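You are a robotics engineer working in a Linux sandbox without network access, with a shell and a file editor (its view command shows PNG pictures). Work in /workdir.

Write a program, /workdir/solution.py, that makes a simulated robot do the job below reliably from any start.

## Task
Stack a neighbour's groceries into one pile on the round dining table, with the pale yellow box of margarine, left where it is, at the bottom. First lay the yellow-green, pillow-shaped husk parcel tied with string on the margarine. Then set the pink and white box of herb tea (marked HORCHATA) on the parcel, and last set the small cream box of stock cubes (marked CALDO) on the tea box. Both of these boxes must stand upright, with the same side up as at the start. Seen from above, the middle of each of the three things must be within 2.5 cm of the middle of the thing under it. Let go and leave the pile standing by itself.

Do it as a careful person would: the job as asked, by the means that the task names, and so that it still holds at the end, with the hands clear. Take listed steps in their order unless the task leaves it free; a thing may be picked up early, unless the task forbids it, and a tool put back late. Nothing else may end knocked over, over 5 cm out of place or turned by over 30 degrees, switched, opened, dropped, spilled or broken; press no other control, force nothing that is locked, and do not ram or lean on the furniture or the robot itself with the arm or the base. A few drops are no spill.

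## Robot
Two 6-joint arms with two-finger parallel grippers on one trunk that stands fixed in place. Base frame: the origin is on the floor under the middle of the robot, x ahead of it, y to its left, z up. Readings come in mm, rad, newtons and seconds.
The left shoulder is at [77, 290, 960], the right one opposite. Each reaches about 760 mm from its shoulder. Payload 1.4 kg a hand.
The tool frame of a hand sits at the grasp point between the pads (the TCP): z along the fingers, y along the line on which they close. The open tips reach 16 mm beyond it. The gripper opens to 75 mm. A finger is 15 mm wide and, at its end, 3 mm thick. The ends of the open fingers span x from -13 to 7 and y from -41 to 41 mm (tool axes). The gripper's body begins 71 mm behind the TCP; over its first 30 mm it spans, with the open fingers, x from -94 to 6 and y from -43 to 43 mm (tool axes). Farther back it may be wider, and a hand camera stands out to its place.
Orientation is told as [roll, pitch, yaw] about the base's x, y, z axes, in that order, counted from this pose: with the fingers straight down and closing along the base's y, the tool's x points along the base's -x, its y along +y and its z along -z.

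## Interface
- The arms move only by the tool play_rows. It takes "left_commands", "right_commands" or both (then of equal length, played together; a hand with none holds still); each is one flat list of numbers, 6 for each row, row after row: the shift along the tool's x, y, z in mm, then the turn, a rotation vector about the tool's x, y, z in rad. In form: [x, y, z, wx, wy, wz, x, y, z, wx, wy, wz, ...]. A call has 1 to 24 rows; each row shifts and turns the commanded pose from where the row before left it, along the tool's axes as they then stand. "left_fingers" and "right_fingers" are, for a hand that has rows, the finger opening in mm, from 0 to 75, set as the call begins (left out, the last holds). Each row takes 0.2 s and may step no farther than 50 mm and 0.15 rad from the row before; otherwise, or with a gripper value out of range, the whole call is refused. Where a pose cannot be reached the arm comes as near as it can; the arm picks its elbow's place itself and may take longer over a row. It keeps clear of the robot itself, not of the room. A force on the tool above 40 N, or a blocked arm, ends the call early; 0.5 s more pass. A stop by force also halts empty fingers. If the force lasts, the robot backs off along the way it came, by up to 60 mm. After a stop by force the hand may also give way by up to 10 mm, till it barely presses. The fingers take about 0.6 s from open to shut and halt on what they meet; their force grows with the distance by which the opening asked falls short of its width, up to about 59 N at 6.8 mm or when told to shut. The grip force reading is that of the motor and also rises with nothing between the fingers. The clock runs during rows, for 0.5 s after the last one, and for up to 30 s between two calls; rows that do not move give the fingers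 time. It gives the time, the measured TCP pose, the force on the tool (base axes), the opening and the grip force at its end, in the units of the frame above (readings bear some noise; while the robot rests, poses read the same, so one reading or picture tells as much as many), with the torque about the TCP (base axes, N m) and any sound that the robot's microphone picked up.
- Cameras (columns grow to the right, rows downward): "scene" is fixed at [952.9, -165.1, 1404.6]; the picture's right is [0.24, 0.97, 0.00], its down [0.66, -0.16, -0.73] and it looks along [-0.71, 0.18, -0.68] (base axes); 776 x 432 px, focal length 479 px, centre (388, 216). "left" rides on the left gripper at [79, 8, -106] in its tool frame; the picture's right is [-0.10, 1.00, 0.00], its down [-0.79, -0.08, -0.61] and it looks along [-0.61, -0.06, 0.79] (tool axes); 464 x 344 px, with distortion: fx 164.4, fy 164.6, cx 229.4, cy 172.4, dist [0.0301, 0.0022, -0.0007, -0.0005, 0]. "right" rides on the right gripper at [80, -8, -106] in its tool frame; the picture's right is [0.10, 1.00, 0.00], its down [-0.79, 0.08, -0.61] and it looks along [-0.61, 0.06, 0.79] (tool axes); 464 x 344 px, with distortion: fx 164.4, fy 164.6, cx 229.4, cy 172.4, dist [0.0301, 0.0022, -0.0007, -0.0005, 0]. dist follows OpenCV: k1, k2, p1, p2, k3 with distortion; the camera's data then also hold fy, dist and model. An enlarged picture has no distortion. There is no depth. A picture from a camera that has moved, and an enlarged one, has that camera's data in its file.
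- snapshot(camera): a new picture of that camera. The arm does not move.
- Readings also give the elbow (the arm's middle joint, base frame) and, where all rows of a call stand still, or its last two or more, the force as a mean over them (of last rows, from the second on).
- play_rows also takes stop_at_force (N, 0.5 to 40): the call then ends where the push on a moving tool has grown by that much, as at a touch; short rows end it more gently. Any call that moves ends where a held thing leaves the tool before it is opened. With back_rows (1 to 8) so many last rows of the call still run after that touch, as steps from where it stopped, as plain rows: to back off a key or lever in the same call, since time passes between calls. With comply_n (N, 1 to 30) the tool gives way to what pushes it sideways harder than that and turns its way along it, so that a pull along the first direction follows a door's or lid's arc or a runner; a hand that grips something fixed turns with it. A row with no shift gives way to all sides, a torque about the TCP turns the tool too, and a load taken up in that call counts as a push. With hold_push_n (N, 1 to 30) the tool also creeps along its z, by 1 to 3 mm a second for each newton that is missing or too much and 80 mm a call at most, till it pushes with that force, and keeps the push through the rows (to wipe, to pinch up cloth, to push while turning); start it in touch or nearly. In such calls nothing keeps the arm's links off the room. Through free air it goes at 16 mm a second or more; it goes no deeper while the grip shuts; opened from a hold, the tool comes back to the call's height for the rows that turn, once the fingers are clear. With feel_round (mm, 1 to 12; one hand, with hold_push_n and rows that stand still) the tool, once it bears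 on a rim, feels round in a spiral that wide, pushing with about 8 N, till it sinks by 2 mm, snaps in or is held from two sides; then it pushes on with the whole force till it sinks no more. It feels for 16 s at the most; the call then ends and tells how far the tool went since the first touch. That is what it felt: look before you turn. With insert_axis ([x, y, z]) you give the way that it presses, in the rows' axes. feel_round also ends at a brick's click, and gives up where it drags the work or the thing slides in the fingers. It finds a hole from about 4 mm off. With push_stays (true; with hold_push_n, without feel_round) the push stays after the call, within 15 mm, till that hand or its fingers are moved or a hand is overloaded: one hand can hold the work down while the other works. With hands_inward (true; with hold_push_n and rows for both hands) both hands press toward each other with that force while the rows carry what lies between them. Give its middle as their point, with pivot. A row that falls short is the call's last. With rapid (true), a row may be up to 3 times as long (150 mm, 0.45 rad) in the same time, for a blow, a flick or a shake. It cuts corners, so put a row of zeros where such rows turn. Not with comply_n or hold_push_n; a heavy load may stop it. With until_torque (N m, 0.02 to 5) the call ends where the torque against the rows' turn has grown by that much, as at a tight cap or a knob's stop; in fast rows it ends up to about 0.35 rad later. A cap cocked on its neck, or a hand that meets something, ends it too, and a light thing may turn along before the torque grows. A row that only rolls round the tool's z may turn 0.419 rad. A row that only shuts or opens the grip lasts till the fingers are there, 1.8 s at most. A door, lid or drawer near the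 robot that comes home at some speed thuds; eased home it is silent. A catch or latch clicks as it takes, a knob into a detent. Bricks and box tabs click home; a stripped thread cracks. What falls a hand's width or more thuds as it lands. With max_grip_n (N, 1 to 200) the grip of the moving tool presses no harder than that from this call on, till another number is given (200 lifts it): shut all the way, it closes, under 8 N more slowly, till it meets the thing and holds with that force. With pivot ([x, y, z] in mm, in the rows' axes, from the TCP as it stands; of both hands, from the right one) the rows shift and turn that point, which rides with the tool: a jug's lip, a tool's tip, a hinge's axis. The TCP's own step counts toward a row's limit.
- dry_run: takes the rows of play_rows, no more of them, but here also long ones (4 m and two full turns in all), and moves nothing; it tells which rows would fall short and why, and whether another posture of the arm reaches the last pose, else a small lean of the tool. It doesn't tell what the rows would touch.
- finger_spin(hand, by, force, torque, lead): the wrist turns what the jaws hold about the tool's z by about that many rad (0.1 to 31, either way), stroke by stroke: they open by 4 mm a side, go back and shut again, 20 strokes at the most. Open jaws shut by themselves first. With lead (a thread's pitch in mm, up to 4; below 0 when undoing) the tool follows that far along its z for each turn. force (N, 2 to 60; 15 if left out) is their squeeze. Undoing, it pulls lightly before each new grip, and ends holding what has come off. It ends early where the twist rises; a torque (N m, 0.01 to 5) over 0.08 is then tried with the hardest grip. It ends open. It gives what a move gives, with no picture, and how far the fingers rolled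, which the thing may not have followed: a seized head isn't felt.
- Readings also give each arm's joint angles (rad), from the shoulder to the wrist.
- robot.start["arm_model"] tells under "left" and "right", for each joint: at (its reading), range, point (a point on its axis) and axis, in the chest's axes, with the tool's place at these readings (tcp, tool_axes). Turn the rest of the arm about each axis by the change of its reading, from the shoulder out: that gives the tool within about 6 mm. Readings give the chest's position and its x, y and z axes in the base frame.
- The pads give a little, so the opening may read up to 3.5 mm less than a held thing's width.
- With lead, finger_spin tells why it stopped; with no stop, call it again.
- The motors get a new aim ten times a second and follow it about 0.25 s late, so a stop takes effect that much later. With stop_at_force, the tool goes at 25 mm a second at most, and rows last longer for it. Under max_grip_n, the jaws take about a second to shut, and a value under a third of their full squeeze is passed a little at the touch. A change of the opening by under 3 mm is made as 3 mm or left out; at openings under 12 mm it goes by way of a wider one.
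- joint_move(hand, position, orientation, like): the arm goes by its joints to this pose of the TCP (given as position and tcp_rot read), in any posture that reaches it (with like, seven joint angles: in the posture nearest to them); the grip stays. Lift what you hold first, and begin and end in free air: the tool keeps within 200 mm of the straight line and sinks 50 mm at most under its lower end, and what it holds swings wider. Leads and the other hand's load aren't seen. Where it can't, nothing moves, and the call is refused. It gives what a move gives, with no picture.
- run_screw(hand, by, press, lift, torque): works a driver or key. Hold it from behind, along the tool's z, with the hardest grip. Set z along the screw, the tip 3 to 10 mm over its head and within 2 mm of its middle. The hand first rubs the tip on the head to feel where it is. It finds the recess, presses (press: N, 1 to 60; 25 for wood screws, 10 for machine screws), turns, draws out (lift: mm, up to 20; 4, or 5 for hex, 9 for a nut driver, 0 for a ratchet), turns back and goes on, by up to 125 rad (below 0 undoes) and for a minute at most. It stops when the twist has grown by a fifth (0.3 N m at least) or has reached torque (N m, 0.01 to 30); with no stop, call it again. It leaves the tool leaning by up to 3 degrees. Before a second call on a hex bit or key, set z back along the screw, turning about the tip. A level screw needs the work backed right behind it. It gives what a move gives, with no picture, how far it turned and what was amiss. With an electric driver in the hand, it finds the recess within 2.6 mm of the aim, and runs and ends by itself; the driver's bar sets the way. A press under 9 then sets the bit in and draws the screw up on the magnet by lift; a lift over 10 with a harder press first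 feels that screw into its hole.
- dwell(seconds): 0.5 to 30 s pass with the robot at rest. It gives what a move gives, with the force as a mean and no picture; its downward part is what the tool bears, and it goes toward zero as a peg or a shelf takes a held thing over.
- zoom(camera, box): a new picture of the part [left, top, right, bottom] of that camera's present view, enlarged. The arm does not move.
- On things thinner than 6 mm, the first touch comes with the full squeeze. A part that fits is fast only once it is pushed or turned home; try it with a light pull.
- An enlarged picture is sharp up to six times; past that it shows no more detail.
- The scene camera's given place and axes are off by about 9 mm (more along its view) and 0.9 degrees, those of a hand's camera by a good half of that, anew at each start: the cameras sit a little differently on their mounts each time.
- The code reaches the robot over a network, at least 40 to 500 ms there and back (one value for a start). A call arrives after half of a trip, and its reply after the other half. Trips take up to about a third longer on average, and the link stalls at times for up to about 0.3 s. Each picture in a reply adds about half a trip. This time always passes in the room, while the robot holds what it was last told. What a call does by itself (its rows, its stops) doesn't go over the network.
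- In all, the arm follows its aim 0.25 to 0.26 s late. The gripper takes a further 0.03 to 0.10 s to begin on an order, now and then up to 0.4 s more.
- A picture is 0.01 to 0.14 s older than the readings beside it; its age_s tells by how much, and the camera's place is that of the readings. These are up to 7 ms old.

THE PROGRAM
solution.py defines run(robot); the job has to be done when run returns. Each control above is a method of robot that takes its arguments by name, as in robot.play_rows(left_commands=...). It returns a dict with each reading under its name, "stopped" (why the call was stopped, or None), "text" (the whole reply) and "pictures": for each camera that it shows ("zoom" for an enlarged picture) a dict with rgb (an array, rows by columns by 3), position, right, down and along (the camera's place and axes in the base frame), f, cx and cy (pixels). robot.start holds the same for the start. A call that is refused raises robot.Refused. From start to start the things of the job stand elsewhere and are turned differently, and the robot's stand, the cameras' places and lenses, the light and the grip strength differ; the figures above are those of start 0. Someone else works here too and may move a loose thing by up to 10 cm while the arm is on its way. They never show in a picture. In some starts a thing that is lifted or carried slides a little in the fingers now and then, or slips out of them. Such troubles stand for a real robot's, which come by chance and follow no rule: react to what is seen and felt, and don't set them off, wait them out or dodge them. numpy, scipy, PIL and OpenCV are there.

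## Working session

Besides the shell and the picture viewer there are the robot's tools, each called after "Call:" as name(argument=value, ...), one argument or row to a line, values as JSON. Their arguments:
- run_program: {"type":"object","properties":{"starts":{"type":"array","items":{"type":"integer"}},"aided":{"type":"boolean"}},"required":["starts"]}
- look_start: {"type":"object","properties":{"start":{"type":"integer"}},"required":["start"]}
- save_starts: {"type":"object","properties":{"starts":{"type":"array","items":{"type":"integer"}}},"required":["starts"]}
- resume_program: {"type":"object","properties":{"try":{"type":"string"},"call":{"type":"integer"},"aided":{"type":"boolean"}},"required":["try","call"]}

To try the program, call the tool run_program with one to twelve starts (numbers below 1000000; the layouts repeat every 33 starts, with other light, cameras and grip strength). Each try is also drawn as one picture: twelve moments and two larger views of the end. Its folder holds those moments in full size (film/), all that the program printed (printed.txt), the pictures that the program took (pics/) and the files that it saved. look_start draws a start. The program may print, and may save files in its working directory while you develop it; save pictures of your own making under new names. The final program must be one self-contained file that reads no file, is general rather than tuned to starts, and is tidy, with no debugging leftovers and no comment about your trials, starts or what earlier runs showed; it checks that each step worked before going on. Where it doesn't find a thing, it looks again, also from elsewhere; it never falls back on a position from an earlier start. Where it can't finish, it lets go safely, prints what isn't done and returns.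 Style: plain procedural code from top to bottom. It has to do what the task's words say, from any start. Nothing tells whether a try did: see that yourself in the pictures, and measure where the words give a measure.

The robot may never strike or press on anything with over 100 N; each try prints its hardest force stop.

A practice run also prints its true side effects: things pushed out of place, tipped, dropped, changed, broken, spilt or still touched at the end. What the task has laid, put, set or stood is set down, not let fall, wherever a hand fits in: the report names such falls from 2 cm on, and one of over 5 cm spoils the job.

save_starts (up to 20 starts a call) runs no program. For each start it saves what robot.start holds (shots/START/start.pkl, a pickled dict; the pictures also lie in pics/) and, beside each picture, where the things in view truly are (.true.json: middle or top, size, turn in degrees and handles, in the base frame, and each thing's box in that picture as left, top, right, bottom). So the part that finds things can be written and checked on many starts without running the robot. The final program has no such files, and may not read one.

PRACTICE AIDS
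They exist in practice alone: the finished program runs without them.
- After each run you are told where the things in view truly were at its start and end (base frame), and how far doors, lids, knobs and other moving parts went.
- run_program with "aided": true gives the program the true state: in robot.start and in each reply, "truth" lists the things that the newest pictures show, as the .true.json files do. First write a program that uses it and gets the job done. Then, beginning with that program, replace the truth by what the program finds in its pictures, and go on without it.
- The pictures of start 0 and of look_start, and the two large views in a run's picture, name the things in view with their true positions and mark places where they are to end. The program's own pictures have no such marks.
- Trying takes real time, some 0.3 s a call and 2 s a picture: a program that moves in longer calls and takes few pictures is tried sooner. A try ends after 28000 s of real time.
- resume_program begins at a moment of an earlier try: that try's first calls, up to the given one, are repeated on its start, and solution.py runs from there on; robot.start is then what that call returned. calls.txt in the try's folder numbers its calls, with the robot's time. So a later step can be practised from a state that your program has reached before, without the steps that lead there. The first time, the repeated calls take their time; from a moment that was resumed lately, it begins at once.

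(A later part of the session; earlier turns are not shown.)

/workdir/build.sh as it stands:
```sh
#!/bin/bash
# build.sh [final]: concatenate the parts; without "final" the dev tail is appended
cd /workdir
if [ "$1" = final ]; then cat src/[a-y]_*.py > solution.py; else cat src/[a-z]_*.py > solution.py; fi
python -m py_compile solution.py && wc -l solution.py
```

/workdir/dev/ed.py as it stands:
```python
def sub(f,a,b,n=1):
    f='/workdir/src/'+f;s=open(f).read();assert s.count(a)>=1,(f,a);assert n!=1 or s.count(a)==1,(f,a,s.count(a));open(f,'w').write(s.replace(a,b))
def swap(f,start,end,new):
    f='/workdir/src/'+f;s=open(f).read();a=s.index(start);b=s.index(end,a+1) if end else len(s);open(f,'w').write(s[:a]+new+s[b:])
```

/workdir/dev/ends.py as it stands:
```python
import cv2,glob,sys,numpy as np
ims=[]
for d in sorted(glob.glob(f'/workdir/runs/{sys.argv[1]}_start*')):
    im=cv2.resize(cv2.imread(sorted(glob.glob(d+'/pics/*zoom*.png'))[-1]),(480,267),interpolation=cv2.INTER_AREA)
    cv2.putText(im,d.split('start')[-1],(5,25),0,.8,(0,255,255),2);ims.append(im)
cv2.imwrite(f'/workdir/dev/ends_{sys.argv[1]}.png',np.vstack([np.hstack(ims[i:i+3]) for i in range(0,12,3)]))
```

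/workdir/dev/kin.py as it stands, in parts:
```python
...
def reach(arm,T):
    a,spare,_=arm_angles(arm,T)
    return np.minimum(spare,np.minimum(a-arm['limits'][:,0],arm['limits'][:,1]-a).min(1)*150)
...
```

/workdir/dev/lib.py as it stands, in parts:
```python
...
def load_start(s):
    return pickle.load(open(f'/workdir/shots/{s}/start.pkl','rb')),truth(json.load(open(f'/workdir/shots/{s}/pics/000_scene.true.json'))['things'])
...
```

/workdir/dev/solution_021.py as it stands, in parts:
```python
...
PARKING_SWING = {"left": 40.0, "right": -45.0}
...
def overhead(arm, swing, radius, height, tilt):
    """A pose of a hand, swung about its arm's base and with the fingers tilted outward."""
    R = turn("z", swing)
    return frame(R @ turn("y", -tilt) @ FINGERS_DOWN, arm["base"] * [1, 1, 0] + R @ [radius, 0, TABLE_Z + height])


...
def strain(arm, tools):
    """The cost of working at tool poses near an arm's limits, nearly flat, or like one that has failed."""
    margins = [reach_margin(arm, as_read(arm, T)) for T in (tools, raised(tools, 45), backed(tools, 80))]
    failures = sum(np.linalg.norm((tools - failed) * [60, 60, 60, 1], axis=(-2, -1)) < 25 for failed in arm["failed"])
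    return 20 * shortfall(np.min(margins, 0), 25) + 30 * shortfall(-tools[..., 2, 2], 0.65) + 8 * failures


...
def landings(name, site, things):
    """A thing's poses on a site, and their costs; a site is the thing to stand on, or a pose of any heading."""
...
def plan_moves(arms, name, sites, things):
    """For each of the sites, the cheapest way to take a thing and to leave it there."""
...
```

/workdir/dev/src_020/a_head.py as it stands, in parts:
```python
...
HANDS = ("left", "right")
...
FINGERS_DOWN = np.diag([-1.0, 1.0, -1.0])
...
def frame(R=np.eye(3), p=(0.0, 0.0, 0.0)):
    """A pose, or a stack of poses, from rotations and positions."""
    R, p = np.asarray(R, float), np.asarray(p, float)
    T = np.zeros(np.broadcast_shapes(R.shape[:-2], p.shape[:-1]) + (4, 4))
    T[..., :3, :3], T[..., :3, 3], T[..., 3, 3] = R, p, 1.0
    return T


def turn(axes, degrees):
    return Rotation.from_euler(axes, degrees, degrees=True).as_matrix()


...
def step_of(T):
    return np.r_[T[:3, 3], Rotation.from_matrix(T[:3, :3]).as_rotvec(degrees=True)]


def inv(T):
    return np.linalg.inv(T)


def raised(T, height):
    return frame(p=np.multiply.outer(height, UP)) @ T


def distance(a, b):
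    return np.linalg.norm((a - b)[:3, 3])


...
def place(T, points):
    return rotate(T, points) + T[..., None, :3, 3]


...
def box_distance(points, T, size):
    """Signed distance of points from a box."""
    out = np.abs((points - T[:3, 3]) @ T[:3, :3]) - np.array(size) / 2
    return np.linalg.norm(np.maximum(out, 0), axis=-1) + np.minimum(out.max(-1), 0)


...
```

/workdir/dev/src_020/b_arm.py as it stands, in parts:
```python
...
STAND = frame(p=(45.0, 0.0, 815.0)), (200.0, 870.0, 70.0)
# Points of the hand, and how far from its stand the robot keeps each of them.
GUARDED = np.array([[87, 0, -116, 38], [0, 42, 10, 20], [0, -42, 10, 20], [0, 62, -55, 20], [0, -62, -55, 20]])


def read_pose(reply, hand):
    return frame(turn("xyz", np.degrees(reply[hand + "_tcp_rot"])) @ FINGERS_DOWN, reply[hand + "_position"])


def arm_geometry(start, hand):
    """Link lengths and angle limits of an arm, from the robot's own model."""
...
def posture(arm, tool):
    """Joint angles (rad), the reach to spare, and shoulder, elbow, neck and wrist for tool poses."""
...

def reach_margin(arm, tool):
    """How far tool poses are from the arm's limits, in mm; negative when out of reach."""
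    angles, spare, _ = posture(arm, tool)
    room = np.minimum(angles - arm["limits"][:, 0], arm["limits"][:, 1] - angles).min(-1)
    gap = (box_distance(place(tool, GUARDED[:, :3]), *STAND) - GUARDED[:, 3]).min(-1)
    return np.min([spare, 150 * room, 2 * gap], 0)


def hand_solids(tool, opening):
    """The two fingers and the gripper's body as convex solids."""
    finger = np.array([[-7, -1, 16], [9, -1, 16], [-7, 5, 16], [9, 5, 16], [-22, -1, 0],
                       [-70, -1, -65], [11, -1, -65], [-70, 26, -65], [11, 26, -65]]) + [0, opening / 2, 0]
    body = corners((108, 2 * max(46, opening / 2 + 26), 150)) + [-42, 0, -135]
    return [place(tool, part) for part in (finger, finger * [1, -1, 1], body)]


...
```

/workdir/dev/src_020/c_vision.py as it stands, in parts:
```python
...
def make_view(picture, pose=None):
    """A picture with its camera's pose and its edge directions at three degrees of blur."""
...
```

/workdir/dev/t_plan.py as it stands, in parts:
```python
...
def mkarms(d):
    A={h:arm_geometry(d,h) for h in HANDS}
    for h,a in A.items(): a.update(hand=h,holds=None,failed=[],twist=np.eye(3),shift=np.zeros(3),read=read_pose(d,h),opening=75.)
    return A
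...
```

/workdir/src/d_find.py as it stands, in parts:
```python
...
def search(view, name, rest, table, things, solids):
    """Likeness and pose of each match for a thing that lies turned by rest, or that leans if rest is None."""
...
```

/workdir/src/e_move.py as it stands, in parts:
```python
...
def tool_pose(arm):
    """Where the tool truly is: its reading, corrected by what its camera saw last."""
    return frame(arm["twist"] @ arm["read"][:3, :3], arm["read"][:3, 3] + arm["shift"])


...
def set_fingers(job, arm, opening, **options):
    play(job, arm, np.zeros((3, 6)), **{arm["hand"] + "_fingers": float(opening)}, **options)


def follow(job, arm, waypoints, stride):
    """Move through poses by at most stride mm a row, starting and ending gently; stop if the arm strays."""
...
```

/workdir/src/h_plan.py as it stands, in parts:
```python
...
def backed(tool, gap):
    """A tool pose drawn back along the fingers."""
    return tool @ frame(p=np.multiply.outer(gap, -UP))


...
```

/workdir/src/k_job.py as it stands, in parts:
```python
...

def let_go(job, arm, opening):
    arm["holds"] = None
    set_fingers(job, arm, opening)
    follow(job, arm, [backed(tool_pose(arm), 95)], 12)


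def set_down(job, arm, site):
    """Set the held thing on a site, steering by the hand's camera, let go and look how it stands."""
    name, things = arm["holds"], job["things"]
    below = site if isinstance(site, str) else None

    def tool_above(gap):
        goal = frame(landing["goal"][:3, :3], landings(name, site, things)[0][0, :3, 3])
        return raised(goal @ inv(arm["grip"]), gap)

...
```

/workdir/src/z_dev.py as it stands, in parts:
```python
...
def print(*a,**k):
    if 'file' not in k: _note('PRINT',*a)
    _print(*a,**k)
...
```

View /workdir/dev/odd_023.png

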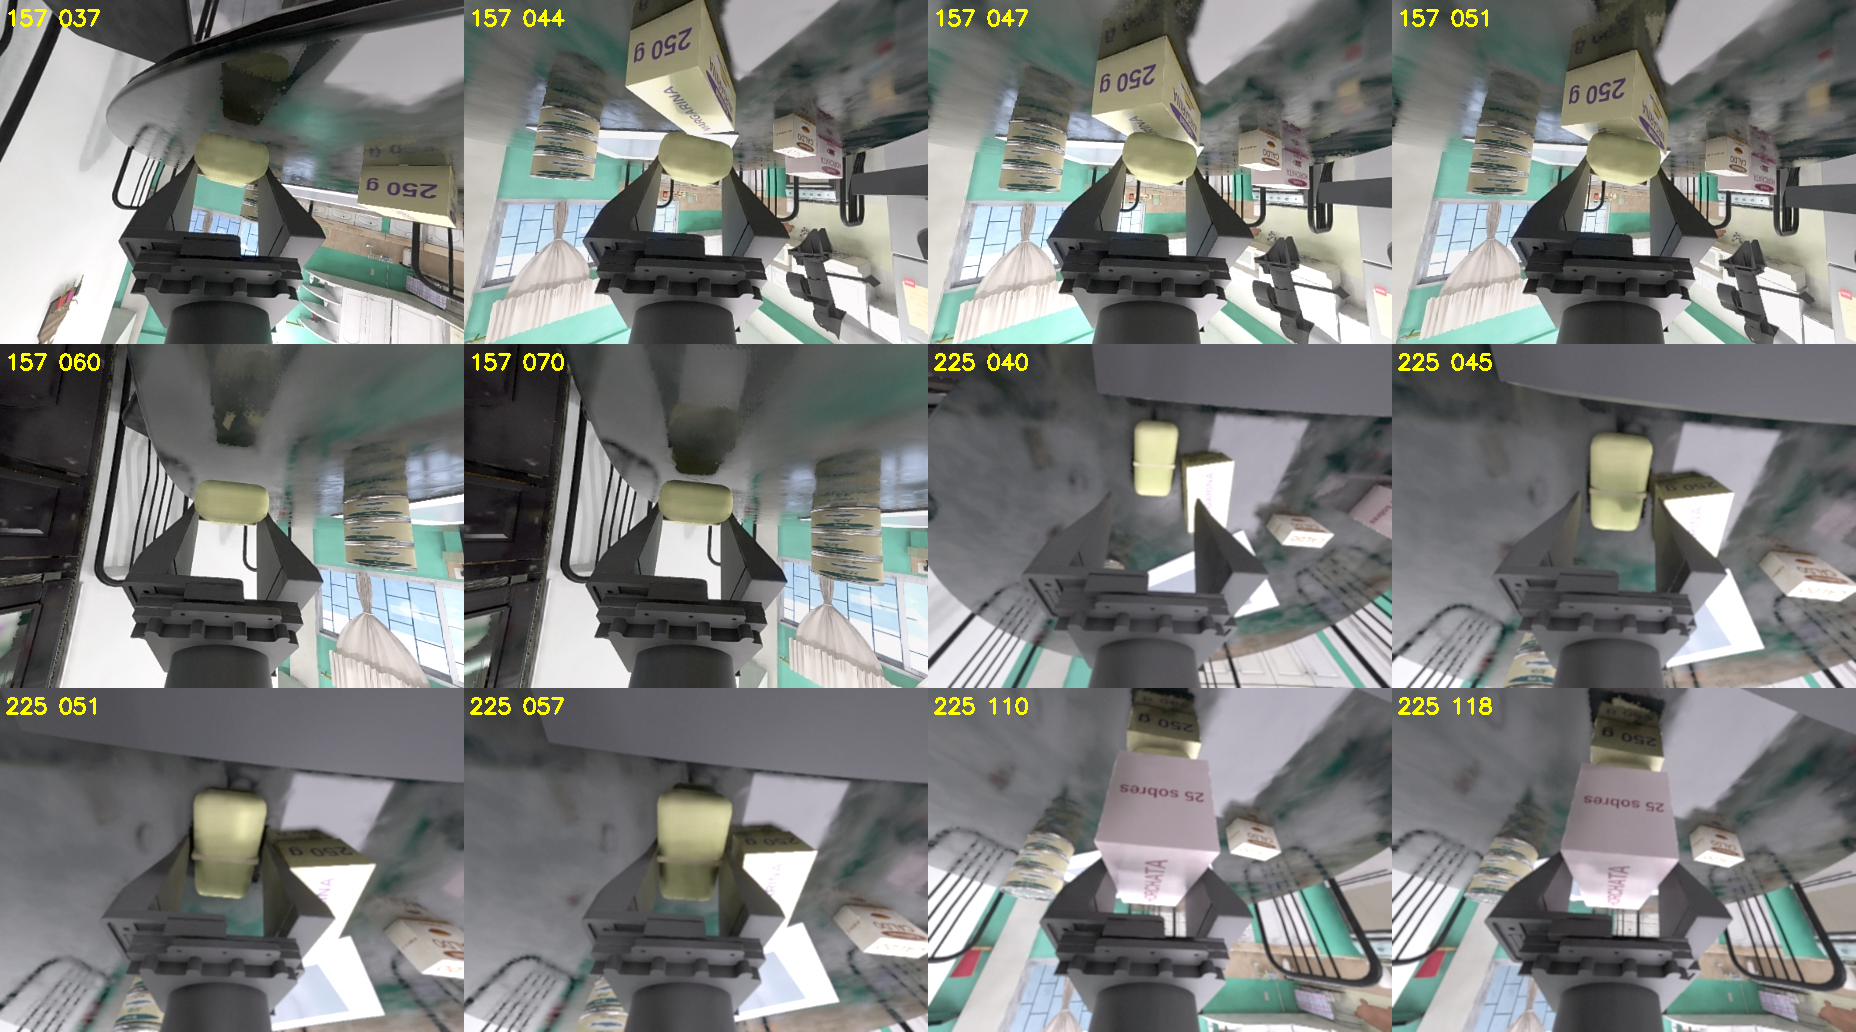

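```bash
cd /workdir/dev && sed -n 86,99p ../runs/023_start225/calls.txt | tr '\n' ';'; echo; ls ../runs/023_start225/pics | sed -n 1,8p | tr '\n' ' '; cat ../runs/023_start225/pics/118_right.json; echo; cat > t_stall.py <<'EOF'
from lib import *
from t_plan import mkarms
d,W=load_start(27);A=mkarms(d)['right']
def cam(f):
    p=json.load(open(f));return frame(np.column_stack([p[a] for a in ('right','down','along')]),p['position'])
nom=inv(A['read'])@make_view(d['pictures']['right'])['pose']
print('limits',np.degrees(A['limits']).round(0).tolist())
for run,s,ks in ((23,225,['069','075','110','118','167','175']),(21,192,['212','217'])):
  for k in ks:
    T=cam(f'/workdir/runs/{run:03d}_start{s}/pics/{k}_right.json')@inv(nom)
    print(s,k,T[:3,3],'fingers',(T[:3,2]*100).round(),'joints',np.degrees(posture(A,T)[0]).round(0),'margins',[int(reach_margin(A,backed(T,g))) for g in (0,30,60,95)])
EOF
OMP_NUM_THREADS=1 python t_stall.py
```

```text
86 252.0 s play_rows;87 253.6 s play_rows;88 253.8 s snapshot;89 257.8 s play_rows;90 259.5 s play_rows;91 259.8 s snapshot;92 263.1 s play_rows;93 264.9 s play_rows;94 266.5 s play_rows;95 268.1 s play_rows;96 269.7 s play_rows;97 271.1 s play_rows;98 271.4 s snapshot;99 273.5 s play_rows;
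000_left.json 000_left.png 000_right.json 000_right.png 000_scene.json 000_scene.png 001_scene.json 001_scene.png {"position": [150.6, -325.5, 937.4], "right": [-0.1968, 0.9803, -0.0178], "down": [0.4313, 0.1028, 0.8964], "along": [0.8805, 0.1687, -0.4429], "f": 164.4, "cx": 229.4, "cy": 172.4, "fy": 164.6, "dist": [0.0301, 0.0022, -0.0007, -0.0005, 0], "model": "radial", "age_s": 0.051}
limits [[-148.0, 173.0], [-88.0, 118.0], [-12.0, 161.0], [-74.0, 102.0], [-88.0, 88.0], [-118.0, 118.0]]
225 069 [ 271.1 -299.6  823.7] fingers [  -5.    0. -100.] joints [  1.  11. 118.  54.   0.  -6.] margins [113, 104, 85, 63]
225 075 [ 278.6 -298.1  905.7] fingers [  -7.    0. -100.] joints [  1.   4. 104.  75.   0.  -6.] margins [69, 51, 33, 12]
225 110 [ 272.7 -302.2  887. ] fingers [ 43.   7. -90.] joints [ -3. -25. 133.  47.   5.  -8.] margins [74, 84, 95, 73]
225 118 [ 267.5 -303.7  877.2] fingers [ 43.   7. -90.] joints [ -4. -26. 135.  45.   6.  -8.] margins [67, 77, 88, 76]
225 167 [ 284.1 -300.9  936.7] fingers [ 11.   3. -99.] joints [ -0.  -6. 105.  74.   2.  -7.] margins [72, 53, 35, 15]
225 175 [ 275.6 -301.8 1014. ] fingers [ 10.   3. -99.] joints [-1. -8. 90. 92.  2. -7.] margins [24, 6, -11, -33]
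192 212 [ 275.5 -305.9  938.5] fingers [ 44.   8. -89.] joints [ -4. -28. 122.  59.   6. -11.] margins [102, 90, 70, 48]
192 217 [ 238.6 -315.9 1012.3] fingers [ 45.   7. -89.] joints [ -9. -35. 109.  80.   8. -15.] margins [56, 37, 19, -2]
```

```bash
cd /workdir
cat > solution.py <<'EOF'
def run(robot):
    s = robot.start
    print(s["right_position"], s["right_tcp_rot"], s["right_joint angles"], s["right_gripper_width"], s["stopped"])
    for name, row in (("back", [0, 0, -12, 0, 0, 0]), ("up", [5.2, 0, -10.8, 0, 0, 0]), ("up'", [-5.2, 0, -10.8, 0, 0, 0])):
        print(name, robot.dry_run(right_commands=8 * row)["text"][:500])
    r = robot.play_rows(right_commands=[0, 0, -4, 0, 0, 0] + 7 * [0, 0, -12, 0, 0, 0])
    print(r["text"][:450])
EOF
```

```text
(no output)
```

Call:
resume_program(
  try="023_start225",
  call=96,
)

```text
start 225: the program ran to its end; ended at 272 s after 4 calls; force stops 0; side effects: none; picture: runs/024_start225/film.png
truly, at the start (base frame, mm): humita in its husk middle [235.0, -385.0, 774.0], turned -90.0 degrees; box of margarine middle [277.0, -303.0, 782.0], turned -168.0 degrees; box of herb tea middle [282.0, 38.0, 795.0], turned -90.0 degrees; box of stock cubes middle [292.0, -197.0, 785.0], turned -90.0 degrees; tin of tuna middle [507.0, -475.0, 855.0], turned -98.0 degrees; tin of tuna middle [507.0, -475.0, 817.0], turned -71.0 degrees; tin of tuna middle [507.0, -475.0, 779.0], turned -90.0 degrees
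truly, at the end (base frame, mm): humita in its husk middle [276.0, -300.0, 819.0], turned -79.0 degrees; box of margarine middle [277.0, -301.0, 782.0], turned -172.0 degrees; box of herb tea middle [276.0, -300.0, 868.0], turned -169.0 degrees; box of stock cubes middle [335.0, -122.0, 785.0], turned -92.0 degrees; tin of tuna middle [507.0, -475.0, 855.0], turned -98.0 degrees; tin of tuna middle [507.0, -475.0, 817.0], turned -71.0 degrees; tin of tuna middle [507.0, -475.0, 779.0], turned -90.0 degrees; hardboard table mat middle [633.0, -278.0, 762.0], turned -52.0 degrees
[272.8, -301.3, 872.6] [0.028, -0.457, 0.099] [-0.051, -0.415, 0.0, 2.608, 0.501, 1.477, -0.136] 75.0 None
back right hand would fall short: row 2, 3, 4, 5, 6, 7, 8 (row 2: the arm would meet the robot's body; short by 12.0 mm and 0.0 rad; another posture of the arm reaches the last pose)
up right hand would fall short: row 1, 2, 3, 4, 5, 6, 7, 8 (row 1: the arm would meet the robot's body; short by 6.0 mm and 0.0 rad; no clear posture reaches the last pose from here; it does with the tool turned by [0.14, 0.192, 0.087] rad about the base axes)
up' every row is in reach
clock: 271.7
left_position: [255.9, 452.4, 1001.1]
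left_tcp_rot: [-0.059, -0.184, 0.698]
left_ft_force: [-0.7, -0.7, -1.6]
left_moment: [0.0, -0.01, -0.03]
left_gripper_width: 58.0
left_finger_force: 0.0
left_joint angles: [-0.7, -0.089, 0.0, 1.812, 1.236, 1.511, -0.002]
left_elbow: [57.1, 298.1, 1223.0]
right_position: [266.5, -302.5, 877.3]
right_tcp_rot: [0.028, -0.454, 0.098]
right_ft_force: [0.2, 1.7, -1.2]
right_moment: [-0.02, -0.01, -0.05
```

```bash
cd /workdir && cp solution.py dev/probe_225.py && cp dev/solution_021.py solution.py && cmp solution.py runs/023_start225/solution.py && echo "restored"
```

```text
restored
```

```bash
cd /workdir && cat src/a_head.py src/b_arm.py > solution.py && cat >> solution.py <<'EOF'


def run(robot):
    import pickle, re
    out = []
    for hand, swing in (("right", 0.0), ("left", 20.0)):
        arm = arm_geometry(robot.start, hand)
        now = read_pose(robot.start, hand)
        for tilt, z, yaw in itertools.product((0, 15, 30, 45), (790, 830, 870, 910, 950, 990, 1030), (0, -25, 25, -55, 55)):
            if hand == "left" and yaw not in (0, 25):
                continue
            R = turn("z", swing)
            poses = [frame(R @ turn("ZY", [yaw, -tilt]) @ FINGERS_DOWN, arm["base"] * [1, 1, 0] + R @ [r, 0, z])
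                     for r in 300 - 9.0 * np.arange(24)]
            rows = np.array([step_of(inv(a) @ b) for a, b in zip([now] + poses, poses)]) * np.repeat([1, np.pi / 180], 3)
            try:
                text = robot.dry_run(**{hand + "_commands": rows.ravel().tolist()})["text"]
            except robot.Refused as e:
                text = "refused " + str(e)
            out.append((hand, tilt, z, yaw, np.array(poses), text))
    pickle.dump((robot.start, out), open("probe.pkl", "wb"))
    print(len(out))
EOF
```

```text
(no output)
```

Call:
resume_program(
  try="023_start225",
  call=1,
)

```text
start 225: the program ran to its end; ended at 55 s after 196 calls; force stops 0; side effects: none; picture: runs/025_start225/film.png
truly, at the start (base frame, mm): humita in its husk middle [235.0, -385.0, 774.0], turned -90.0 degrees; box of margarine middle [277.0, -303.0, 782.0], turned -168.0 degrees; box of herb tea middle [282.0, 38.0, 795.0], turned -90.0 degrees; box of stock cubes middle [292.0, -197.0, 785.0], turned -90.0 degrees; tin of tuna middle [507.0, -475.0, 855.0], turned -98.0 degrees; tin of tuna middle [507.0, -475.0, 817.0], turned -71.0 degrees; tin of tuna middle [507.0, -475.0, 779.0], turned -90.0 degrees
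truly, at the end (base frame, mm): humita in its husk middle [235.0, -385.0, 774.0], turned -90.0 degrees; box of margarine middle [277.0, -303.0, 782.0], turned -168.0 degrees; box of herb tea middle [282.0, 38.0, 795.0], turned -90.0 degrees; box of stock cubes middle [292.0, -197.0, 785.0], turned -90.0 degrees; tin of tuna middle [507.0, -475.0, 855.0], turned -98.0 degrees; tin of tuna middle [507.0, -475.0, 817.0], turned -71.0 degrees; tin of tuna middle [507.0, -475.0, 779.0], turned -90.0 degrees
196
```

```bash
cd /workdir && cp solution.py dev/probe_body.py && cp dev/solution_021.py solution.py && cmp solution.py runs/023_start225/solution.py && echo "restored"; ls runs/025*
```

```text
restored
calls.txt
film
film.png
pics
printed.txt
probe.pkl
solution.py
```

```bash
cd /workdir/dev && cat > t_body.py <<'EOF'
from lib import *
import re
st,out=pickle.load(open('/workdir/runs/025_start225/probe.pkl','rb'))
A={h:arm_geometry(st,h) for h in HANDS}
if __name__=='__main__':
  print({k:np.round(v,1) for k,v in A['right'].items() if k!='limits'})
  for hand,tilt,z,yaw,P,text in out:
    if hand=='left' or yaw<0: continue
    m=re.search(r'\(row (\d+): ([^;]*);',text);M=reach_margin(A[hand],P);mine=np.argmax(M<0) if (M<0).any() else 24
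    i=int(m[1])-1 if m else 24
    if i<mine:
        cam=place(P[i],np.array([[87.,0,-116]]))[0];sh=posture(A[hand],P[i])[2]
        print(tilt,z,yaw,'r',300-9*i,'mine',300-9*mine,m[2][-22:],'cam r%.0f z%.0f'%(np.linalg.norm((cam-A[hand]['base'])[:2]),cam[2]),np.degrees(posture(A[hand],P[i])[0]).round(0))
EOF
OMP_NUM_THREADS=1 python t_body.py
```

```text
{'base': array([  60. , -300. ,  960.1]), 'offset': np.float64(20.0), 'upper': np.float64(264.0), 'fore': np.float64(252.3), 'neck': np.float64(74.1), 'wrist': array([[ -44. ,   -0. , -166.3]])}
0 790 0 r 138 mine 102  meet the robot's body cam r51 z906 [ -0.   0. 140.  40.   0.  -0.]
0 790 55 r 156 mine 147  meet the robot's body cam r128 z906 [ 11.   1. 139.  40.   0. -44.]
0 830 0 r 165 mine 102  meet the robot's body cam r78 z946 [ -0.  -2. 130.  53.   0.  -0.]
0 830 25 r 129 mine 120  meet the robot's body cam r62 z946 [  6. -12. 138.  54.   0. -19.]
0 830 55 r 147 mine 138  meet the robot's body cam r120 z946 [ 12. -10. 137.  54.   0. -43.]
0 870 0 r 156 mine 102  meet the robot's body cam r69 z986 [ -0. -10. 126.  64.   0.  -0.]
0 870 55 r 138 mine 129  meet the robot's body cam r113 z986 [ 12. -19. 132.  67.   0. -43.]
0 910 0 r 138 mine 84  meet the robot's body cam r51 z1026 [ -0. -18. 122.  76.   0.  -0.]
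0 910 25 r 102 mine 84  meet the robot's body cam r43 z1026 [  7. -28. 128.  80.   0. -18.]
0 910 55 r 111 mine 84  meet the robot's body cam r94 z1026 [ 15. -29. 128.  81.   0. -40.]
0 950 0 r 93 mine 84  meet the robot's body cam r6 z1066 [ -0. -31. 120.  91.   0.  -0.]
0 950 55 r 102 mine 84  meet the robot's body cam r88 z1066 [ 16. -32. 121.  91.   0. -39.]
0 990 55 r 93 mine 84  meet the robot's body cam r83 z1106 [ 17. -33. 112. 101.   0. -38.]
15 830 0 r 183 mine 102  meet the robot's body cam r69 z920 [ -0. -14. 139.  41.   0.  -0.]
15 830 25 r 129 mine 120  meet the robot's body cam r55 z920 [ -0. -31. 147.  50.   6. -24.]
15 830 55 r 147 mine 129  meet the robot's body cam r124 z920 [ -0. -23. 143.  51.  12. -54.]
15 870 0 r 192 mine 93  meet the robot's body cam r78 z960 [ -0. -18. 131.  52.   0.  -0.]
15 870 25 r 138 mine 111  meet the robot's body cam r59 z960 [ -0. -33. 138.  61.   6. -24.]
15 910 0 r 174 mine 84  meet the robot's body cam r60 z1000 [ -0. -26. 126.  65.   0.  -0.]
15 910 25 r 111 mine 84  meet the robot's body cam r49 z1000 [ -0. -43. 133.  76.   6. -24.]
15 910 55 r 120 mine 84  meet the robot's body cam r108 z1000 [ -0. -38. 131.  79.  12. -54.]
15 950 0 r 138 mine 84  meet the robot's body cam r24 z1040 [ -0. -35. 121.  79.   0.  -0.]
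15 950 55 r 102 mine 84  meet the robot's body cam r100 z1040 [ -0. -43. 123.  91.  12. -54.]
15 990 55 r 93 mine 84  meet the robot's body cam r97 z1080 [ -0. -42. 114. 100.  12. -54.]
30 870 0 r 201 mine 93  meet the robot's body cam r68 z927 [ -0. -32. 141.  40.   0.  -0.]
30 870 25 r 147 mine 111  meet the robot's body cam r62 z927 [-10. -47. 145.  56.  17. -31.]
30 910 0 r 210 mine 84  meet the robot's body cam r77 z967 [ -0. -32. 132.  50.   0.  -0.]
30 910 25 r 147 mine 84  meet the robot's body cam r62 z967 [-10. -48. 137.  66.  17. -31.]
30 910 55 r 138 mine 84  meet the robot's body cam r125 z967 [-18. -39. 133.  77.  29. -71.]
30 950 0 r 183 mine 84  meet the robot's body cam r50 z1007 [ -0. -40. 126.  64.   0.  -0.]
30 950 55 r 111 mine 84  meet the robot's body cam r115 z1007 [-23. -44. 125.  93.  29. -77.]
30 990 0 r 93 mine 84  meet the robot's body cam r40 z1047 [ -0. -60. 120.  90.   0.  -0.]
45 870 0 r 192 mine 120  meet the robot's body cam r48 z891 [ -0. -55. 154.  36.   0.  -0.]
45 870 25 r 174 mine 111  meet the robot's body cam r75 z891 [-21. -52. 152.  45.  31. -36.]
45 910 0 r 219 mine 102  meet the robot's body cam r75 z931 [ -0. -46. 143.  38.   0.  -0.]
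45 910 25 r 147 mine 84  meet the robot's body cam r63 z931 [-28. -61. 143.  67.  34. -43.]
45 910 55 r 138 mine 93  meet the robot's body cam r130 z931 [-39. -35. 135.  84.  45. -95.]
45 950 0 r 219 mine 84  meet the robot's body cam r75 z971 [ -0. -47. 134.  47.   0.  -0.]
45 950 25 r 138 mine 93  meet the robot's body cam r61 z971 [-32. -60. 134.  77.  36. -47.]
45 950 55 r 120 mine 111  meet the robot's body cam r123 z971 [ -45.  -37.  127.  100.   44. -104.]
45 990 0 r 192 mine 84  meet the robot's body cam r48 z1011 [ -0. -52. 126.  61.   0.  -0.]
```

```bash
cd /workdir/dev && cp -r ../src src_021 && cat > /tmp/e2.py <<'EOF'
from ed import *
sub('b_arm.py','''# Points of the hand, and how far from its stand the robot keeps each of them.
GUARDED = np.array([[87, 0, -116, 38], [0, 42, 10, 20], [0, -42, 10, 20], [0, 62, -55, 20], [0, -62, -55, 20]])
''','''# Points of the hand, its camera first, and how far from its stand the robot keeps each of them.
GUARDED = np.array([[87, 0, -116, 38], [0, 42, 10, 20], [0, -42, 10, 20], [0, 62, -55, 20], [0, -62, -55, 20]])
CAMERA_TO_SHOULDER = 68.0
''')
swap('b_arm.py','def reach_margin(','def hand_solids(','''def reach_margin(arm, tool):
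    """How far tool poses are from the arm's limits, in mm; negative when out of reach."""
    angles, spare, joints = posture(arm, tool)
    room = np.minimum(angles - arm["limits"][:, 0], arm["limits"][:, 1] - angles).min(-1)
    guarded = place(tool, GUARDED[:, :3])
    off_stand = (box_distance(guarded, *STAND) - GUARDED[:, 3]).min(-1)
    off_shoulder = np.linalg.norm((guarded[..., 0, :] - joints[..., 0, :]), axis=-1) - CAMERA_TO_SHOULDER
    return np.min([spare, 150 * room, 2 * off_stand, 2 * off_shoulder], 0)


''')
sub('b_arm.py','np.linalg.norm((guarded[..., 0, :] - joints[..., 0, :]), axis=-1)','np.linalg.norm(guarded[..., 0, :] - joints[..., 0, :], axis=-1)')
swap('k_job.py','def let_go(','def set_down(','''def let_go(job, arm, opening):
    """Open the fingers and draw them back, or lift them if the arm can't go that way."""
    arm["holds"] = None
    set_fingers(job, arm, opening)
    start = tool_pose(arm)
    follow(job, arm, [backed(start, 95)], 12)
    if distance(tool_pose(arm), start) < 45:
        follow(job, arm, [raised(tool_pose(arm), 60)], 12)


''')
EOF
PYTHONPATH=. python /tmp/e2.py && cat > t_body2.py <<'EOF'
from t_body import *
miss=[];over=[]
for hand,tilt,z,yaw,P,text in out:
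    m=re.search(r'\(row (\d+): ([^;]*);',text);M=reach_margin(A[hand],P);mine=np.argmax(M<0) if (M<0).any() else 24
    i=int(m[1])-1 if m else 24
    if i<mine and 300-9*i>=147: miss.append((hand[0],tilt,z,yaw,300-9*i,300-9*mine,int(M[i])))
    if mine<i and 300-9*mine>=147: over.append(9*(i-mine))
print(len(miss),miss);print('too careful by',np.bincount(np.array(over)//9))
EOF
OMP_NUM_THREADS=1 python t_body2.py; OMP_NUM_THREADS=1 timeout 540 python t_plan2.py 27 17 29 22
```

```text
25 [('r', 0, 790, 55, 156, np.int64(147), 0), ('r', 0, 830, -25, 156, np.int64(147), 5), ('r', 0, 830, -55, 147, np.int64(138), 15), ('r', 0, 830, 55, 147, np.int64(138), 15), ('r', 15, 830, -25, 156, np.int64(147), 5), ('r', 15, 830, -55, 147, np.int64(129), 18), ('r', 15, 830, 55, 147, np.int64(129), 18), ('r', 15, 870, -25, 174, np.int64(165), 3), ('r', 30, 790, -55, 201, np.int64(192), 3), ('r', 30, 870, -25, 174, np.int64(165), 6), ('r', 30, 910, -25, 183, np.int64(174), 1), ('r', 45, 870, 0, 192, np.int64(120), 5), ('r', 45, 870, -25, 183, np.int64(111), 5), ('r', 45, 870, 25, 174, np.int64(111), 5), ('r', 45, 910, -25, 183, np.int64(174), 4), ('r', 45, 950, -25, 192, np.int64(183), 4), ('l', 0, 830, 25, 156, np.int64(147), 4), ('l', 15, 830, 25, 156, np.int64(147), 5), ('l', 15, 870, 25, 174, np.int64(165), 3), ('l', 30, 870, 25, 174, np.int64(165), 6), ('l', 30, 910, 25, 183, np.int64(174), 1), ('l', 45, 870, 0, 201, np.int64(120), 5), ('l', 45, 870, 25, 174, np.int64(129), 5), ('l', 45, 910, 25, 183, np.int64(174), 4), ('l', 45, 950, 25, 192, np.int64(183), 4)]
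too careful by [ 0 27  5  5  5  2  3  1  0  0  0  0  0  0  2]
17  17 n10 tins - dtin 214 | par r c0.1 t20 [0. 2.] o75 | tea l c0.8 t45 [0. 5.] o75 | cub l c1.4 t45 [ 0. -3.] o58 22s
17  50 n10 tins y dtin 128 | par r c0.1 t20 [0. 2.] o75 | tea l c0.9 t45 [0. 5.] o75 | cub l c2.3 t50 [0. 5.] o58 24s
17  83 n10 tins - dtin 144 | par r c0.0 t25 [0. 2.] o75 | tea l c0.8 t45 [0. 5.] o75 | cub l c1.8 t45 [-10.  -3.] o58 21s
17 116 n10 tins y dtin 138 | par r c0.0 t25 [0. 2.] o75 | tea l c0.8 t45 [0. 5.] o75 | cub l c1.4 t45 [ 0. -3.] o58 21s
22  22 n10 tins y dtin 143 | cub[414. -69.] l c0.2 t25 [ 0. | par r c0.0 t25 [0. 2.] o75 | tea l c0.1 t20 [0. 5.] o75 | cub r c0.2 t25 [ 0. -3.] o58 71s
22  55 n10 tins y dtin 175 | cub[410. -71.] l c0.2 t25 [ 0. | par r c0.0 t25 [0. 2.] o75 | tea l c0.1 t20 [0. 5.] o75 | cub r c0.2 t25 [ 0. -3.] o58 74s
27 126 n10 tins y dtin 135 | par r c20.7 t0 [0. 2.] o64 | tea r c0.1 t25 [0. 5.] o75 | cub l c2.7 t50 [0. 5.] o58 86s
27 159 n10 tins y dtin 134 | cub[414.  -1.] r c0.2 t25 [ 0. | par r c19.6 t0 [0. 2.] o64 | tea r c0.1 t25 [0. 5.] o75 | cub r c0.2 t25 [ 0. -3.] o58 146s
27  27 n10 tins y dtin 152 | cub[430. -30.] r c0.2 t25 [ 0. | par r c20.4 t0 [0. 2.] o64 | tea r c0.1 t25 [0. 5.] o75 | cub r c0.2 t25 [ 0. -3.] o58 149s
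27  93 n10 tins y dtin 185 | cub[384.  -7.] l c0.2 t25 [ 0. | par r c24.0 t0 [0. 2.] o64 | tea r c0.1 t25 [0. 5.] o75 | cub r c0.2 t25 [ 0. -3.] o58 151s
29  29 n10 tins - dtin 386 | cub[316. 391.] l c0.2 t25 [ 0. | par r c0.0 t25 [0. 2.] o75 | tea l c3.4 t-10 [ 0. 13.] o75 | cub l c0.2 t25 [ 0. -3.] o58 81s
29  62 n10 tins - dtin 254 | cub[311. 328.] l c0.2 t25 [ 0. | par r c0.0 t25 [0. 2.] o75 | tea l c0.7 t5 [0. 5.] o75 | cub l c0.2 t25 [ 0. -3.] o58 81s
29  95 n10 tins y dtin 378 | cub[357. 331.] l c0.2 t25 [ 0. | par r c0.0 t25 [0. 2.] o75 | tea l c1.5 t-5 [0. 5.] o75 | cub l c0.2 t25 [ 0. -3.] o58 90s
```

```bash
cd /workdir/dev && cat > t_stall2.py <<'EOF'
from t_body import *
from t_plan import mkarms
AA=mkarms(st);a=AA['right']
T=read_pose({'right_tcp_rot':[0.028,-0.457,0.099],'right_position':[272.8,-301.3,872.6]},'right')
print('stall pose',[int(reach_margin(a,backed(T,g))) for g in (0,12,24,40,60,80,95)],'strain %.1f'%strain(a,T))
d,W=load_start(27);W['parcel']=landings('parcel','margarine',W)[0][0];W['cubes'][:2,3]=335,-122
p=plan_moves(AA.values(),'tea',['parcel'],W)[0];T=p['goal']@p['hold']
print('new plan',p['arm']['hand'],T[:3,3],(100*T[:3,2]).round(),[int(reach_margin(p['arm'],backed(T,g))) for g in (0,12,24,40,60,80,95)],p['cost'])
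for h,a in AA.items(): print('park',h,reach_margin(a,overhead(a,PARKING_SWING[h],250,240,12)))
EOF
OMP_NUM_THREADS=1 python t_stall2.py; cd .. && ./build.sh final && awk 'length>120' solution.py; grep -c "DEV TAIL" solution.py; cp solution.py dev/solution_026.py; diff dev/solution_021.py solution.py
```

```text
stall pose [4, -10, -22, -30, -28, -12, 5] strain 44.8
new plan right [ 273.  -304.6  877.6] [ 39.  16. -91.] [46, 38, 34, 32, 39, 54, 70] 0.0932018448035229
park left 49.30714306083702
park right 49.322384586375456
1534 solution.py
0
165c165
< # Points of the hand, and how far from its stand the robot keeps each of them.
---
> # Points of the hand, its camera first, and how far from its stand the robot keeps each of them.
166a167
> CAMERA_TO_SHOULDER = 68.0
216c217
<     angles, spare, _ = posture(arm, tool)
---
>     angles, spare, joints = posture(arm, tool)
218,219c219,222
<     gap = (box_distance(place(tool, GUARDED[:, :3]), *STAND) - GUARDED[:, 3]).min(-1)
<     return np.min([spare, 150 * room, 2 * gap], 0)
---
>     guarded = place(tool, GUARDED[:, :3])
>     off_stand = (box_distance(guarded, *STAND) - GUARDED[:, 3]).min(-1)
>     off_shoulder = np.linalg.norm(guarded[..., 0, :] - joints[..., 0, :], axis=-1) - CAMERA_TO_SHOULDER
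>     return np.min([spare, 150 * room, 2 * off_stand, 2 * off_shoulder], 0)
1409a1413
>     """Open the fingers and draw them back, or lift them if the arm can't go that way."""
1412c1416,1419
<     follow(job, arm, [backed(tool_pose(arm), 95)], 12)
---
>     start = tool_pose(arm)
>     follow(job, arm, [backed(start, 95)], 12)
>     if distance(tool_pose(arm), start) < 45:
>         follow(job, arm, [raised(tool_pose(arm), 60)], 12)
```

Call:
run_program(
  starts=[137,138,140,141,142,143,144,145,146,215,258,291],
  aided=false,
)

```text
start 137: the program ran to its end; ended at 342 s after 145 calls; force stops 0; side effects: none; picture: runs/026_start137/film.png
truly, at the start (base frame, mm): humita in its husk middle [598.0, -296.0, 774.0], turned -45.0 degrees; box of margarine middle [501.0, -73.0, 782.0], turned 128.0 degrees; box of herb tea middle [331.0, 99.0, 795.0], turned -45.0 degrees; box of stock cubes middle [415.0, -4.0, 785.0], turned -45.0 degrees
truly, at the end (base frame, mm): humita in its husk middle [503.0, -72.0, 819.0], turned -122.0 degrees; box of margarine middle [501.0, -73.0, 782.0], turned 128.0 degrees; box of herb tea middle [501.0, -74.0, 868.0], turned -32.0 degrees; box of stock cubes middle [499.0, -75.0, 928.0], turned -32.0 degrees
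the hand's camera does not find the tea where expected
The pile stands.

start 138: the program ran to its end; ended at 376 s after 139 calls; force stops 0; side effects: none; picture: runs/026_start138/film.png
truly, at the start (base frame, mm): humita in its husk middle [600.0, -183.0, 774.0], turned -45.0 degrees; box of margarine middle [539.0, -3.0, 782.0], turned -114.0 degrees; box of herb tea middle [314.0, 246.0, 795.0], turned -45.0 degrees; box of stock cubes middle [477.0, 116.0, 785.0], turned -45.0 degrees
truly, at the end (base frame, mm): humita in its husk middle [537.0, -5.0, 819.0], turned -24.0 degrees; box of margarine middle [539.0, -3.0, 782.0], turned -114.0 degrees; box of herb tea middle [535.0, -7.0, 868.0], turned -83.0 degrees; box of stock cubes middle [534.0, -5.0, 928.0], turned -54.0 degrees
the hand's camera does not find the parcel where expected
The pile stands.

start 140: the program ran to its end; ended at 298 s after 125 calls; force stops 0; side effects: none; picture: runs/026_start140/film.png
truly, at the start (base frame, mm): humita in its husk middle [537.0, -246.0, 774.0], turned -45.0 degrees; box of margarine middle [488.0, -89.0, 782.0], turned 27.0 degrees; box of herb tea middle [284.0, 83.0, 795.0], turned -45.0 degrees; box of stock cubes middle [434.0, -6.0, 785.0], turned -45.0 degrees
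truly, at the end (base frame, mm): humita in its husk middle [487.0, -88.0, 819.0], turned -63.0 degrees; box of margarine middle [488.0, -89.0, 782.0], turned 27.0 degrees; box of herb tea middle [486.0, -91.0, 868.0], turned -153.0 degrees; box of stock cubes middle [485.0, -91.0, 928.0], turned 27.0 degrees
The pile stands.

start 141: the program ran to its end; ended at 346 s after 150 calls; force stops 0; side effects: none; picture: runs/026_start141/film.png
truly, at the start (base frame, mm): humita in its husk middle [461.0, -121.0, 774.0], turned -45.0 degrees; box of margarine middle [504.0, 12.0, 782.0], turned -71.0 degrees; box of herb tea middle [337.0, 213.0, 795.0], turned -45.0 degrees; box of stock cubes middle [421.0, 96.0, 785.0], turned -45.0 degrees
truly, at the end (base frame, mm): humita in its husk middle [505.0, 11.0, 819.0], turned -20.0 degrees; box of margarine middle [504.0, 12.0, 782.0], turned -71.0 degrees; box of herb tea middle [508.0, 13.0, 868.0], turned -71.0 degrees; box of stock cubes middle [510.0, 15.0, 928.0], turned -71.0 degrees
the parcel slipped out of the fingers
The pile stands.

start 142: the program ran to its end; ended at 378 s after 134 calls; force stops 0; side effects: none; picture: runs/026_start142/film.png
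truly, at the start (base frame, mm): humita in its husk middle [493.0, -153.0, 774.0], turned -45.0 degrees; box of margarine middle [443.0, 9.0, 782.0], turned -175.0 degrees; box of herb tea middle [247.0, 178.0, 795.0], turned -45.0 degrees; box of stock cubes middle [344.0, 175.0, 785.0], turned -45.0 degrees; hardboard table mat middle [679.0, 287.0, 762.0], turned -7.0 degrees; tin of tuna middle [729.0, 58.0, 855.0], turned -53.0 degrees; tin of tuna middle [729.0, 58.0, 817.0], turned -26.0 degrees
truly, at the end (base frame, mm): humita in its husk middle [441.0, 10.0, 819.0], turned -85.0 degrees; box of margarine middle [443.0, 9.0, 782.0], turned -175.0 degrees; box of herb tea middle [440.0, 10.0, 868.0], turned -175.0 degrees; box of stock cubes middle [439.0, 9.0, 928.0], turned 5.0 degrees
the hand's camera does not find the cubes where expected
The pile stands.

start 143: the program ran to its end; ended at 373 s after 146 calls; force stops 0; side effects: none; picture: runs/026_start143/film.png
truly, at the start (base frame, mm): humita in its husk middle [636.0, -159.0, 774.0], turned -45.0 degrees; box of margarine middle [515.0, -21.0, 782.0], turned 48.0 degrees; box of herb tea middle [322.0, 122.0, 795.0], turned -45.0 degrees; box of stock cubes middle [459.0, 56.0, 785.0], turned -45.0 degrees
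truly, at the end (base frame, mm): humita in its husk middle [514.0, -21.0, 819.0], turned -42.0 degrees; box of margarine middle [515.0, -21.0, 782.0], turned 47.0 degrees; box of herb tea middle [514.0, -22.0, 868.0], turned -132.0 degrees; box of stock cubes middle [514.0, -23.0, 928.0], turned -3.0 degrees
the hand's camera does not find the tea where expected
The pile stands.

start 144: the program ran to its end; ended at 581 s after 252 calls; force stops 0; side effects: none; picture: runs/026_start144/film.png
truly, at the start (base frame, mm): humita in its husk middle [491.0, -200.0, 774.0], turned -45.0 degrees; box of margarine middle [408.0, 19.0, 782.0], turned -137.0 degrees; box of herb tea middle [340.0, 139.0, 795.0], turned -45.0 degrees; box of stock cubes middle [542.0, 8.0, 785.0], turned -45.0 degrees
truly, at the end (base frame, mm): humita in its husk middle [407.0, 21.0, 819.0], turned -47.0 degrees; box of margarine middle [408.0, 19.0, 782.0], turned -137.0 degrees; box of herb tea middle [408.0, 17.0, 868.0], turned 36.0 degrees; box of stock cubes middle [408.0, 15.0, 928.0], turned -174.0 degrees
the parcel slipped out of the fingers
the cubes slipped out of the fingers
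The pile stands.

start 145: the program ran to its end; ended at 361 s after 145 calls; force stops 0; side effects: none; picture: runs/026_start145/film.png
truly, at the start (base frame, mm): humita in its husk middle [566.0, -192.0, 774.0], turned -45.0 degrees; box of margarine middle [542.0, -46.0, 782.0], turned 145.0 degrees; box of herb tea middle [262.0, 168.0, 795.0], turned -45.0 degrees; box of stock cubes middle [420.0, 58.0, 785.0], turned -45.0 degrees
truly, at the end (base frame, mm): humita in its husk middle [540.0, -44.0, 819.0], turned -105.0 degrees; box of margarine middle [542.0, -46.0, 782.0], turned 145.0 degrees; box of herb tea middle [541.0, -43.0, 868.0], turned 166.0 degrees; box of stock cubes middle [539.0, -44.0, 928.0], turned -14.0 degrees
the hand's camera does not find the tea where expected
The pile stands.

start 146: the program ran to its end; ended at 333 s after 139 calls; force stops 0; side effects: none; picture: runs/026_start146/film.png
truly, at the start (base frame, mm): humita in its husk middle [612.0, -140.0, 774.0], turned -45.0 degrees; box of margarine middle [527.0, -58.0, 782.0], turned -136.0 degrees; box of herb tea middle [302.0, 161.0, 795.0], turned -45.0 degrees; box of stock cubes middle [481.0, 64.0, 785.0], turned -45.0 degrees
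truly, at the end (base frame, mm): humita in its husk middle [530.0, -59.0, 819.0], turned -46.0 degrees; box of margarine middle [527.0, -58.0, 782.0], turned -136.0 degrees; box of herb tea middle [528.0, -57.0, 868.0], turned -17.0 degrees; box of stock cubes middle [526.0, -57.0, 928.0], turned -18.0 degrees
the hand's camera does not find the parcel where expected
The pile stands.

start 215: the program ran to its end; ended at 318 s after 131 calls; force stops 0; side effects: none; picture: runs/026_start215/film.png
truly, at the start (base frame, mm): humita in its husk middle [329.0, -185.0, 774.0], turned -90.0 degrees; box of margarine middle [507.0, -120.0, 782.0], turned -72.0 degrees; box of herb tea middle [517.0, 231.0, 795.0], turned -90.0 degrees; box of stock cubes middle [542.0, 6.0, 785.0], turned -90.0 degrees
truly, at the end (base frame, mm): humita in its husk middle [506.0, -123.0, 819.0], turned -3.0 degrees; box of margarine middle [507.0, -120.0, 782.0], turned -72.0 degrees; box of herb tea middle [507.0, -121.0, 868.0], turned -72.0 degrees; box of stock cubes middle [509.0, -121.0, 928.0], turned -42.0 degrees; far glass door middle [169.0, -771.0, 1193.0], turned to 0.0 degrees (shut 0.0, open 95.0)
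truly, parts that move: far glass door turns from 0 (shut) to 95 (open) degrees: 0 at the start, 0 to 0 on the way, 0 at the end
The pile stands.

start 258: the program ran to its end; ended at 396 s after 165 calls; force stops 0; side effects: none; picture: runs/026_start258/film.png
truly, at the start (base frame, mm): humita in its husk middle [235.0, -385.0, 774.0], turned -90.0 degrees; box of margarine middle [277.0, -303.0, 782.0], turned -168.0 degrees; box of herb tea middle [282.0, 38.0, 795.0], turned -90.0 degrees; box of stock cubes middle [292.0, -197.0, 785.0], turned -90.0 degrees; tin of tuna middle [507.0, -475.0, 855.0], turned -98.0 degrees; tin of tuna middle [507.0, -475.0, 817.0], turned -71.0 degrees; tin of tuna middle [507.0, -475.0, 779.0], turned -90.0 degrees; hardboard table mat middle [633.0, -278.0, 762.0], turned -52.0 degrees
truly, at the end (base frame, mm): humita in its husk middle [278.0, -297.0, 819.0], turned -79.0 degrees; box of margarine middle [276.0, -298.0, 782.0], turned -172.0 degrees; box of herb tea middle [280.0, -296.0, 868.0], turned -159.0 degrees; box of stock cubes middle [280.0, -297.0, 928.0], turned -159.0 degrees; tin of tuna middle [507.0, -475.0, 855.0], turned -98.0 degrees; tin of tuna middle [507.0, -475.0, 817.0], turned -71.0 degrees; tin of tuna middle [507.0, -475.0, 779.0], turned -90.0 degrees
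The pile stands.

start 291: the program ran to its end; ended at 400 s after 140 calls; force stops 0; side effects: none; picture: runs/026_start291/film.png
truly, at the start (base frame, mm): humita in its husk middle [235.0, -385.0, 774.0], turned -90.0 degrees; box of margarine middle [277.0, -303.0, 782.0], turned -168.0 degrees; box of herb tea middle [282.0, 38.0, 795.0], turned -90.0 degrees; box of stock cubes middle [292.0, -197.0, 785.0], turned -90.0 degrees; tin of tuna middle [507.0, -475.0, 855.0], turned -98.0 degrees; tin of tuna middle [507.0, -475.0, 817.0], turned -71.0 degrees; tin of tuna middle [507.0, -475.0, 779.0], turned -90.0 degrees; hardboard table mat middle [633.0, -278.0, 762.0], turned -52.0 degrees
truly, at the end (base frame, mm): humita in its husk middle [276.0, -298.0, 819.0], turned -79.0 degrees; box of margarine middle [277.0, -300.0, 782.0], turned -171.0 degrees; box of herb tea middle [278.0, -298.0, 868.0], turned -159.0 degrees; box of stock cubes middle [280.0, -300.0, 928.0], turned -169.0 degrees; tin of tuna middle [507.0, -475.0, 855.0], turned -98.0 degrees; tin of tuna middle [507.0, -475.0, 817.0], turned -71.0 degrees; tin of tuna middle [507.0, -475.0, 779.0], turned -90.0 degrees
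the hand's camera does not find the cubes where expected
The pile stands.
```

```bash
cd /workdir && python dev/ends.py 026; python - <<'EOF'
import numpy as np
E={137:[(501,-73),(503,-72),(501,-74),(499,-75)],138:[(539,-3),(537,-5),(535,-7),(534,-5)],140:[(488,-89),(487,-88),(486,-91),(485,-91)],
141:[(504,12),(505,11),(508,13),(510,15)],142:[(443,9),(441,10),(440,10),(439,9)],143:[(515,-21),(514,-21),(514,-22),(514,-23)],
144:[(408,19),(407,21),(408,17),(408,15)],145:[(542,-46),(540,-44),(541,-43),(539,-44)],146:[(527,-58),(530,-59),(528,-57),(526,-57)],
215:[(507,-120),(506,-123),(507,-121),(509,-121)],258:[(276,-298),(278,-297),(280,-296),(280,-297)],291:[(277,-300),(276,-298),(278,-298),(280,-300)]}
for s,p in E.items(): print(s,np.linalg.norm(np.diff(p,axis=0),axis=1).round(1))
EOF
```

```text
137 [2.2 2.8 2.2]
138 [2.8 2.8 2.2]
140 [1.4 3.2 1. ]
141 [1.4 3.6 2.8]
142 [2.2 1.  1.4]
143 [1. 1. 1.]
144 [2.2 4.1 2. ]
145 [2.8 1.4 2.2]
146 [3.2 2.8 2. ]
215 [3.2 2.2 2. ]
258 [2.2 2.2 1. ]
291 [2.2 2.  2.8]
```

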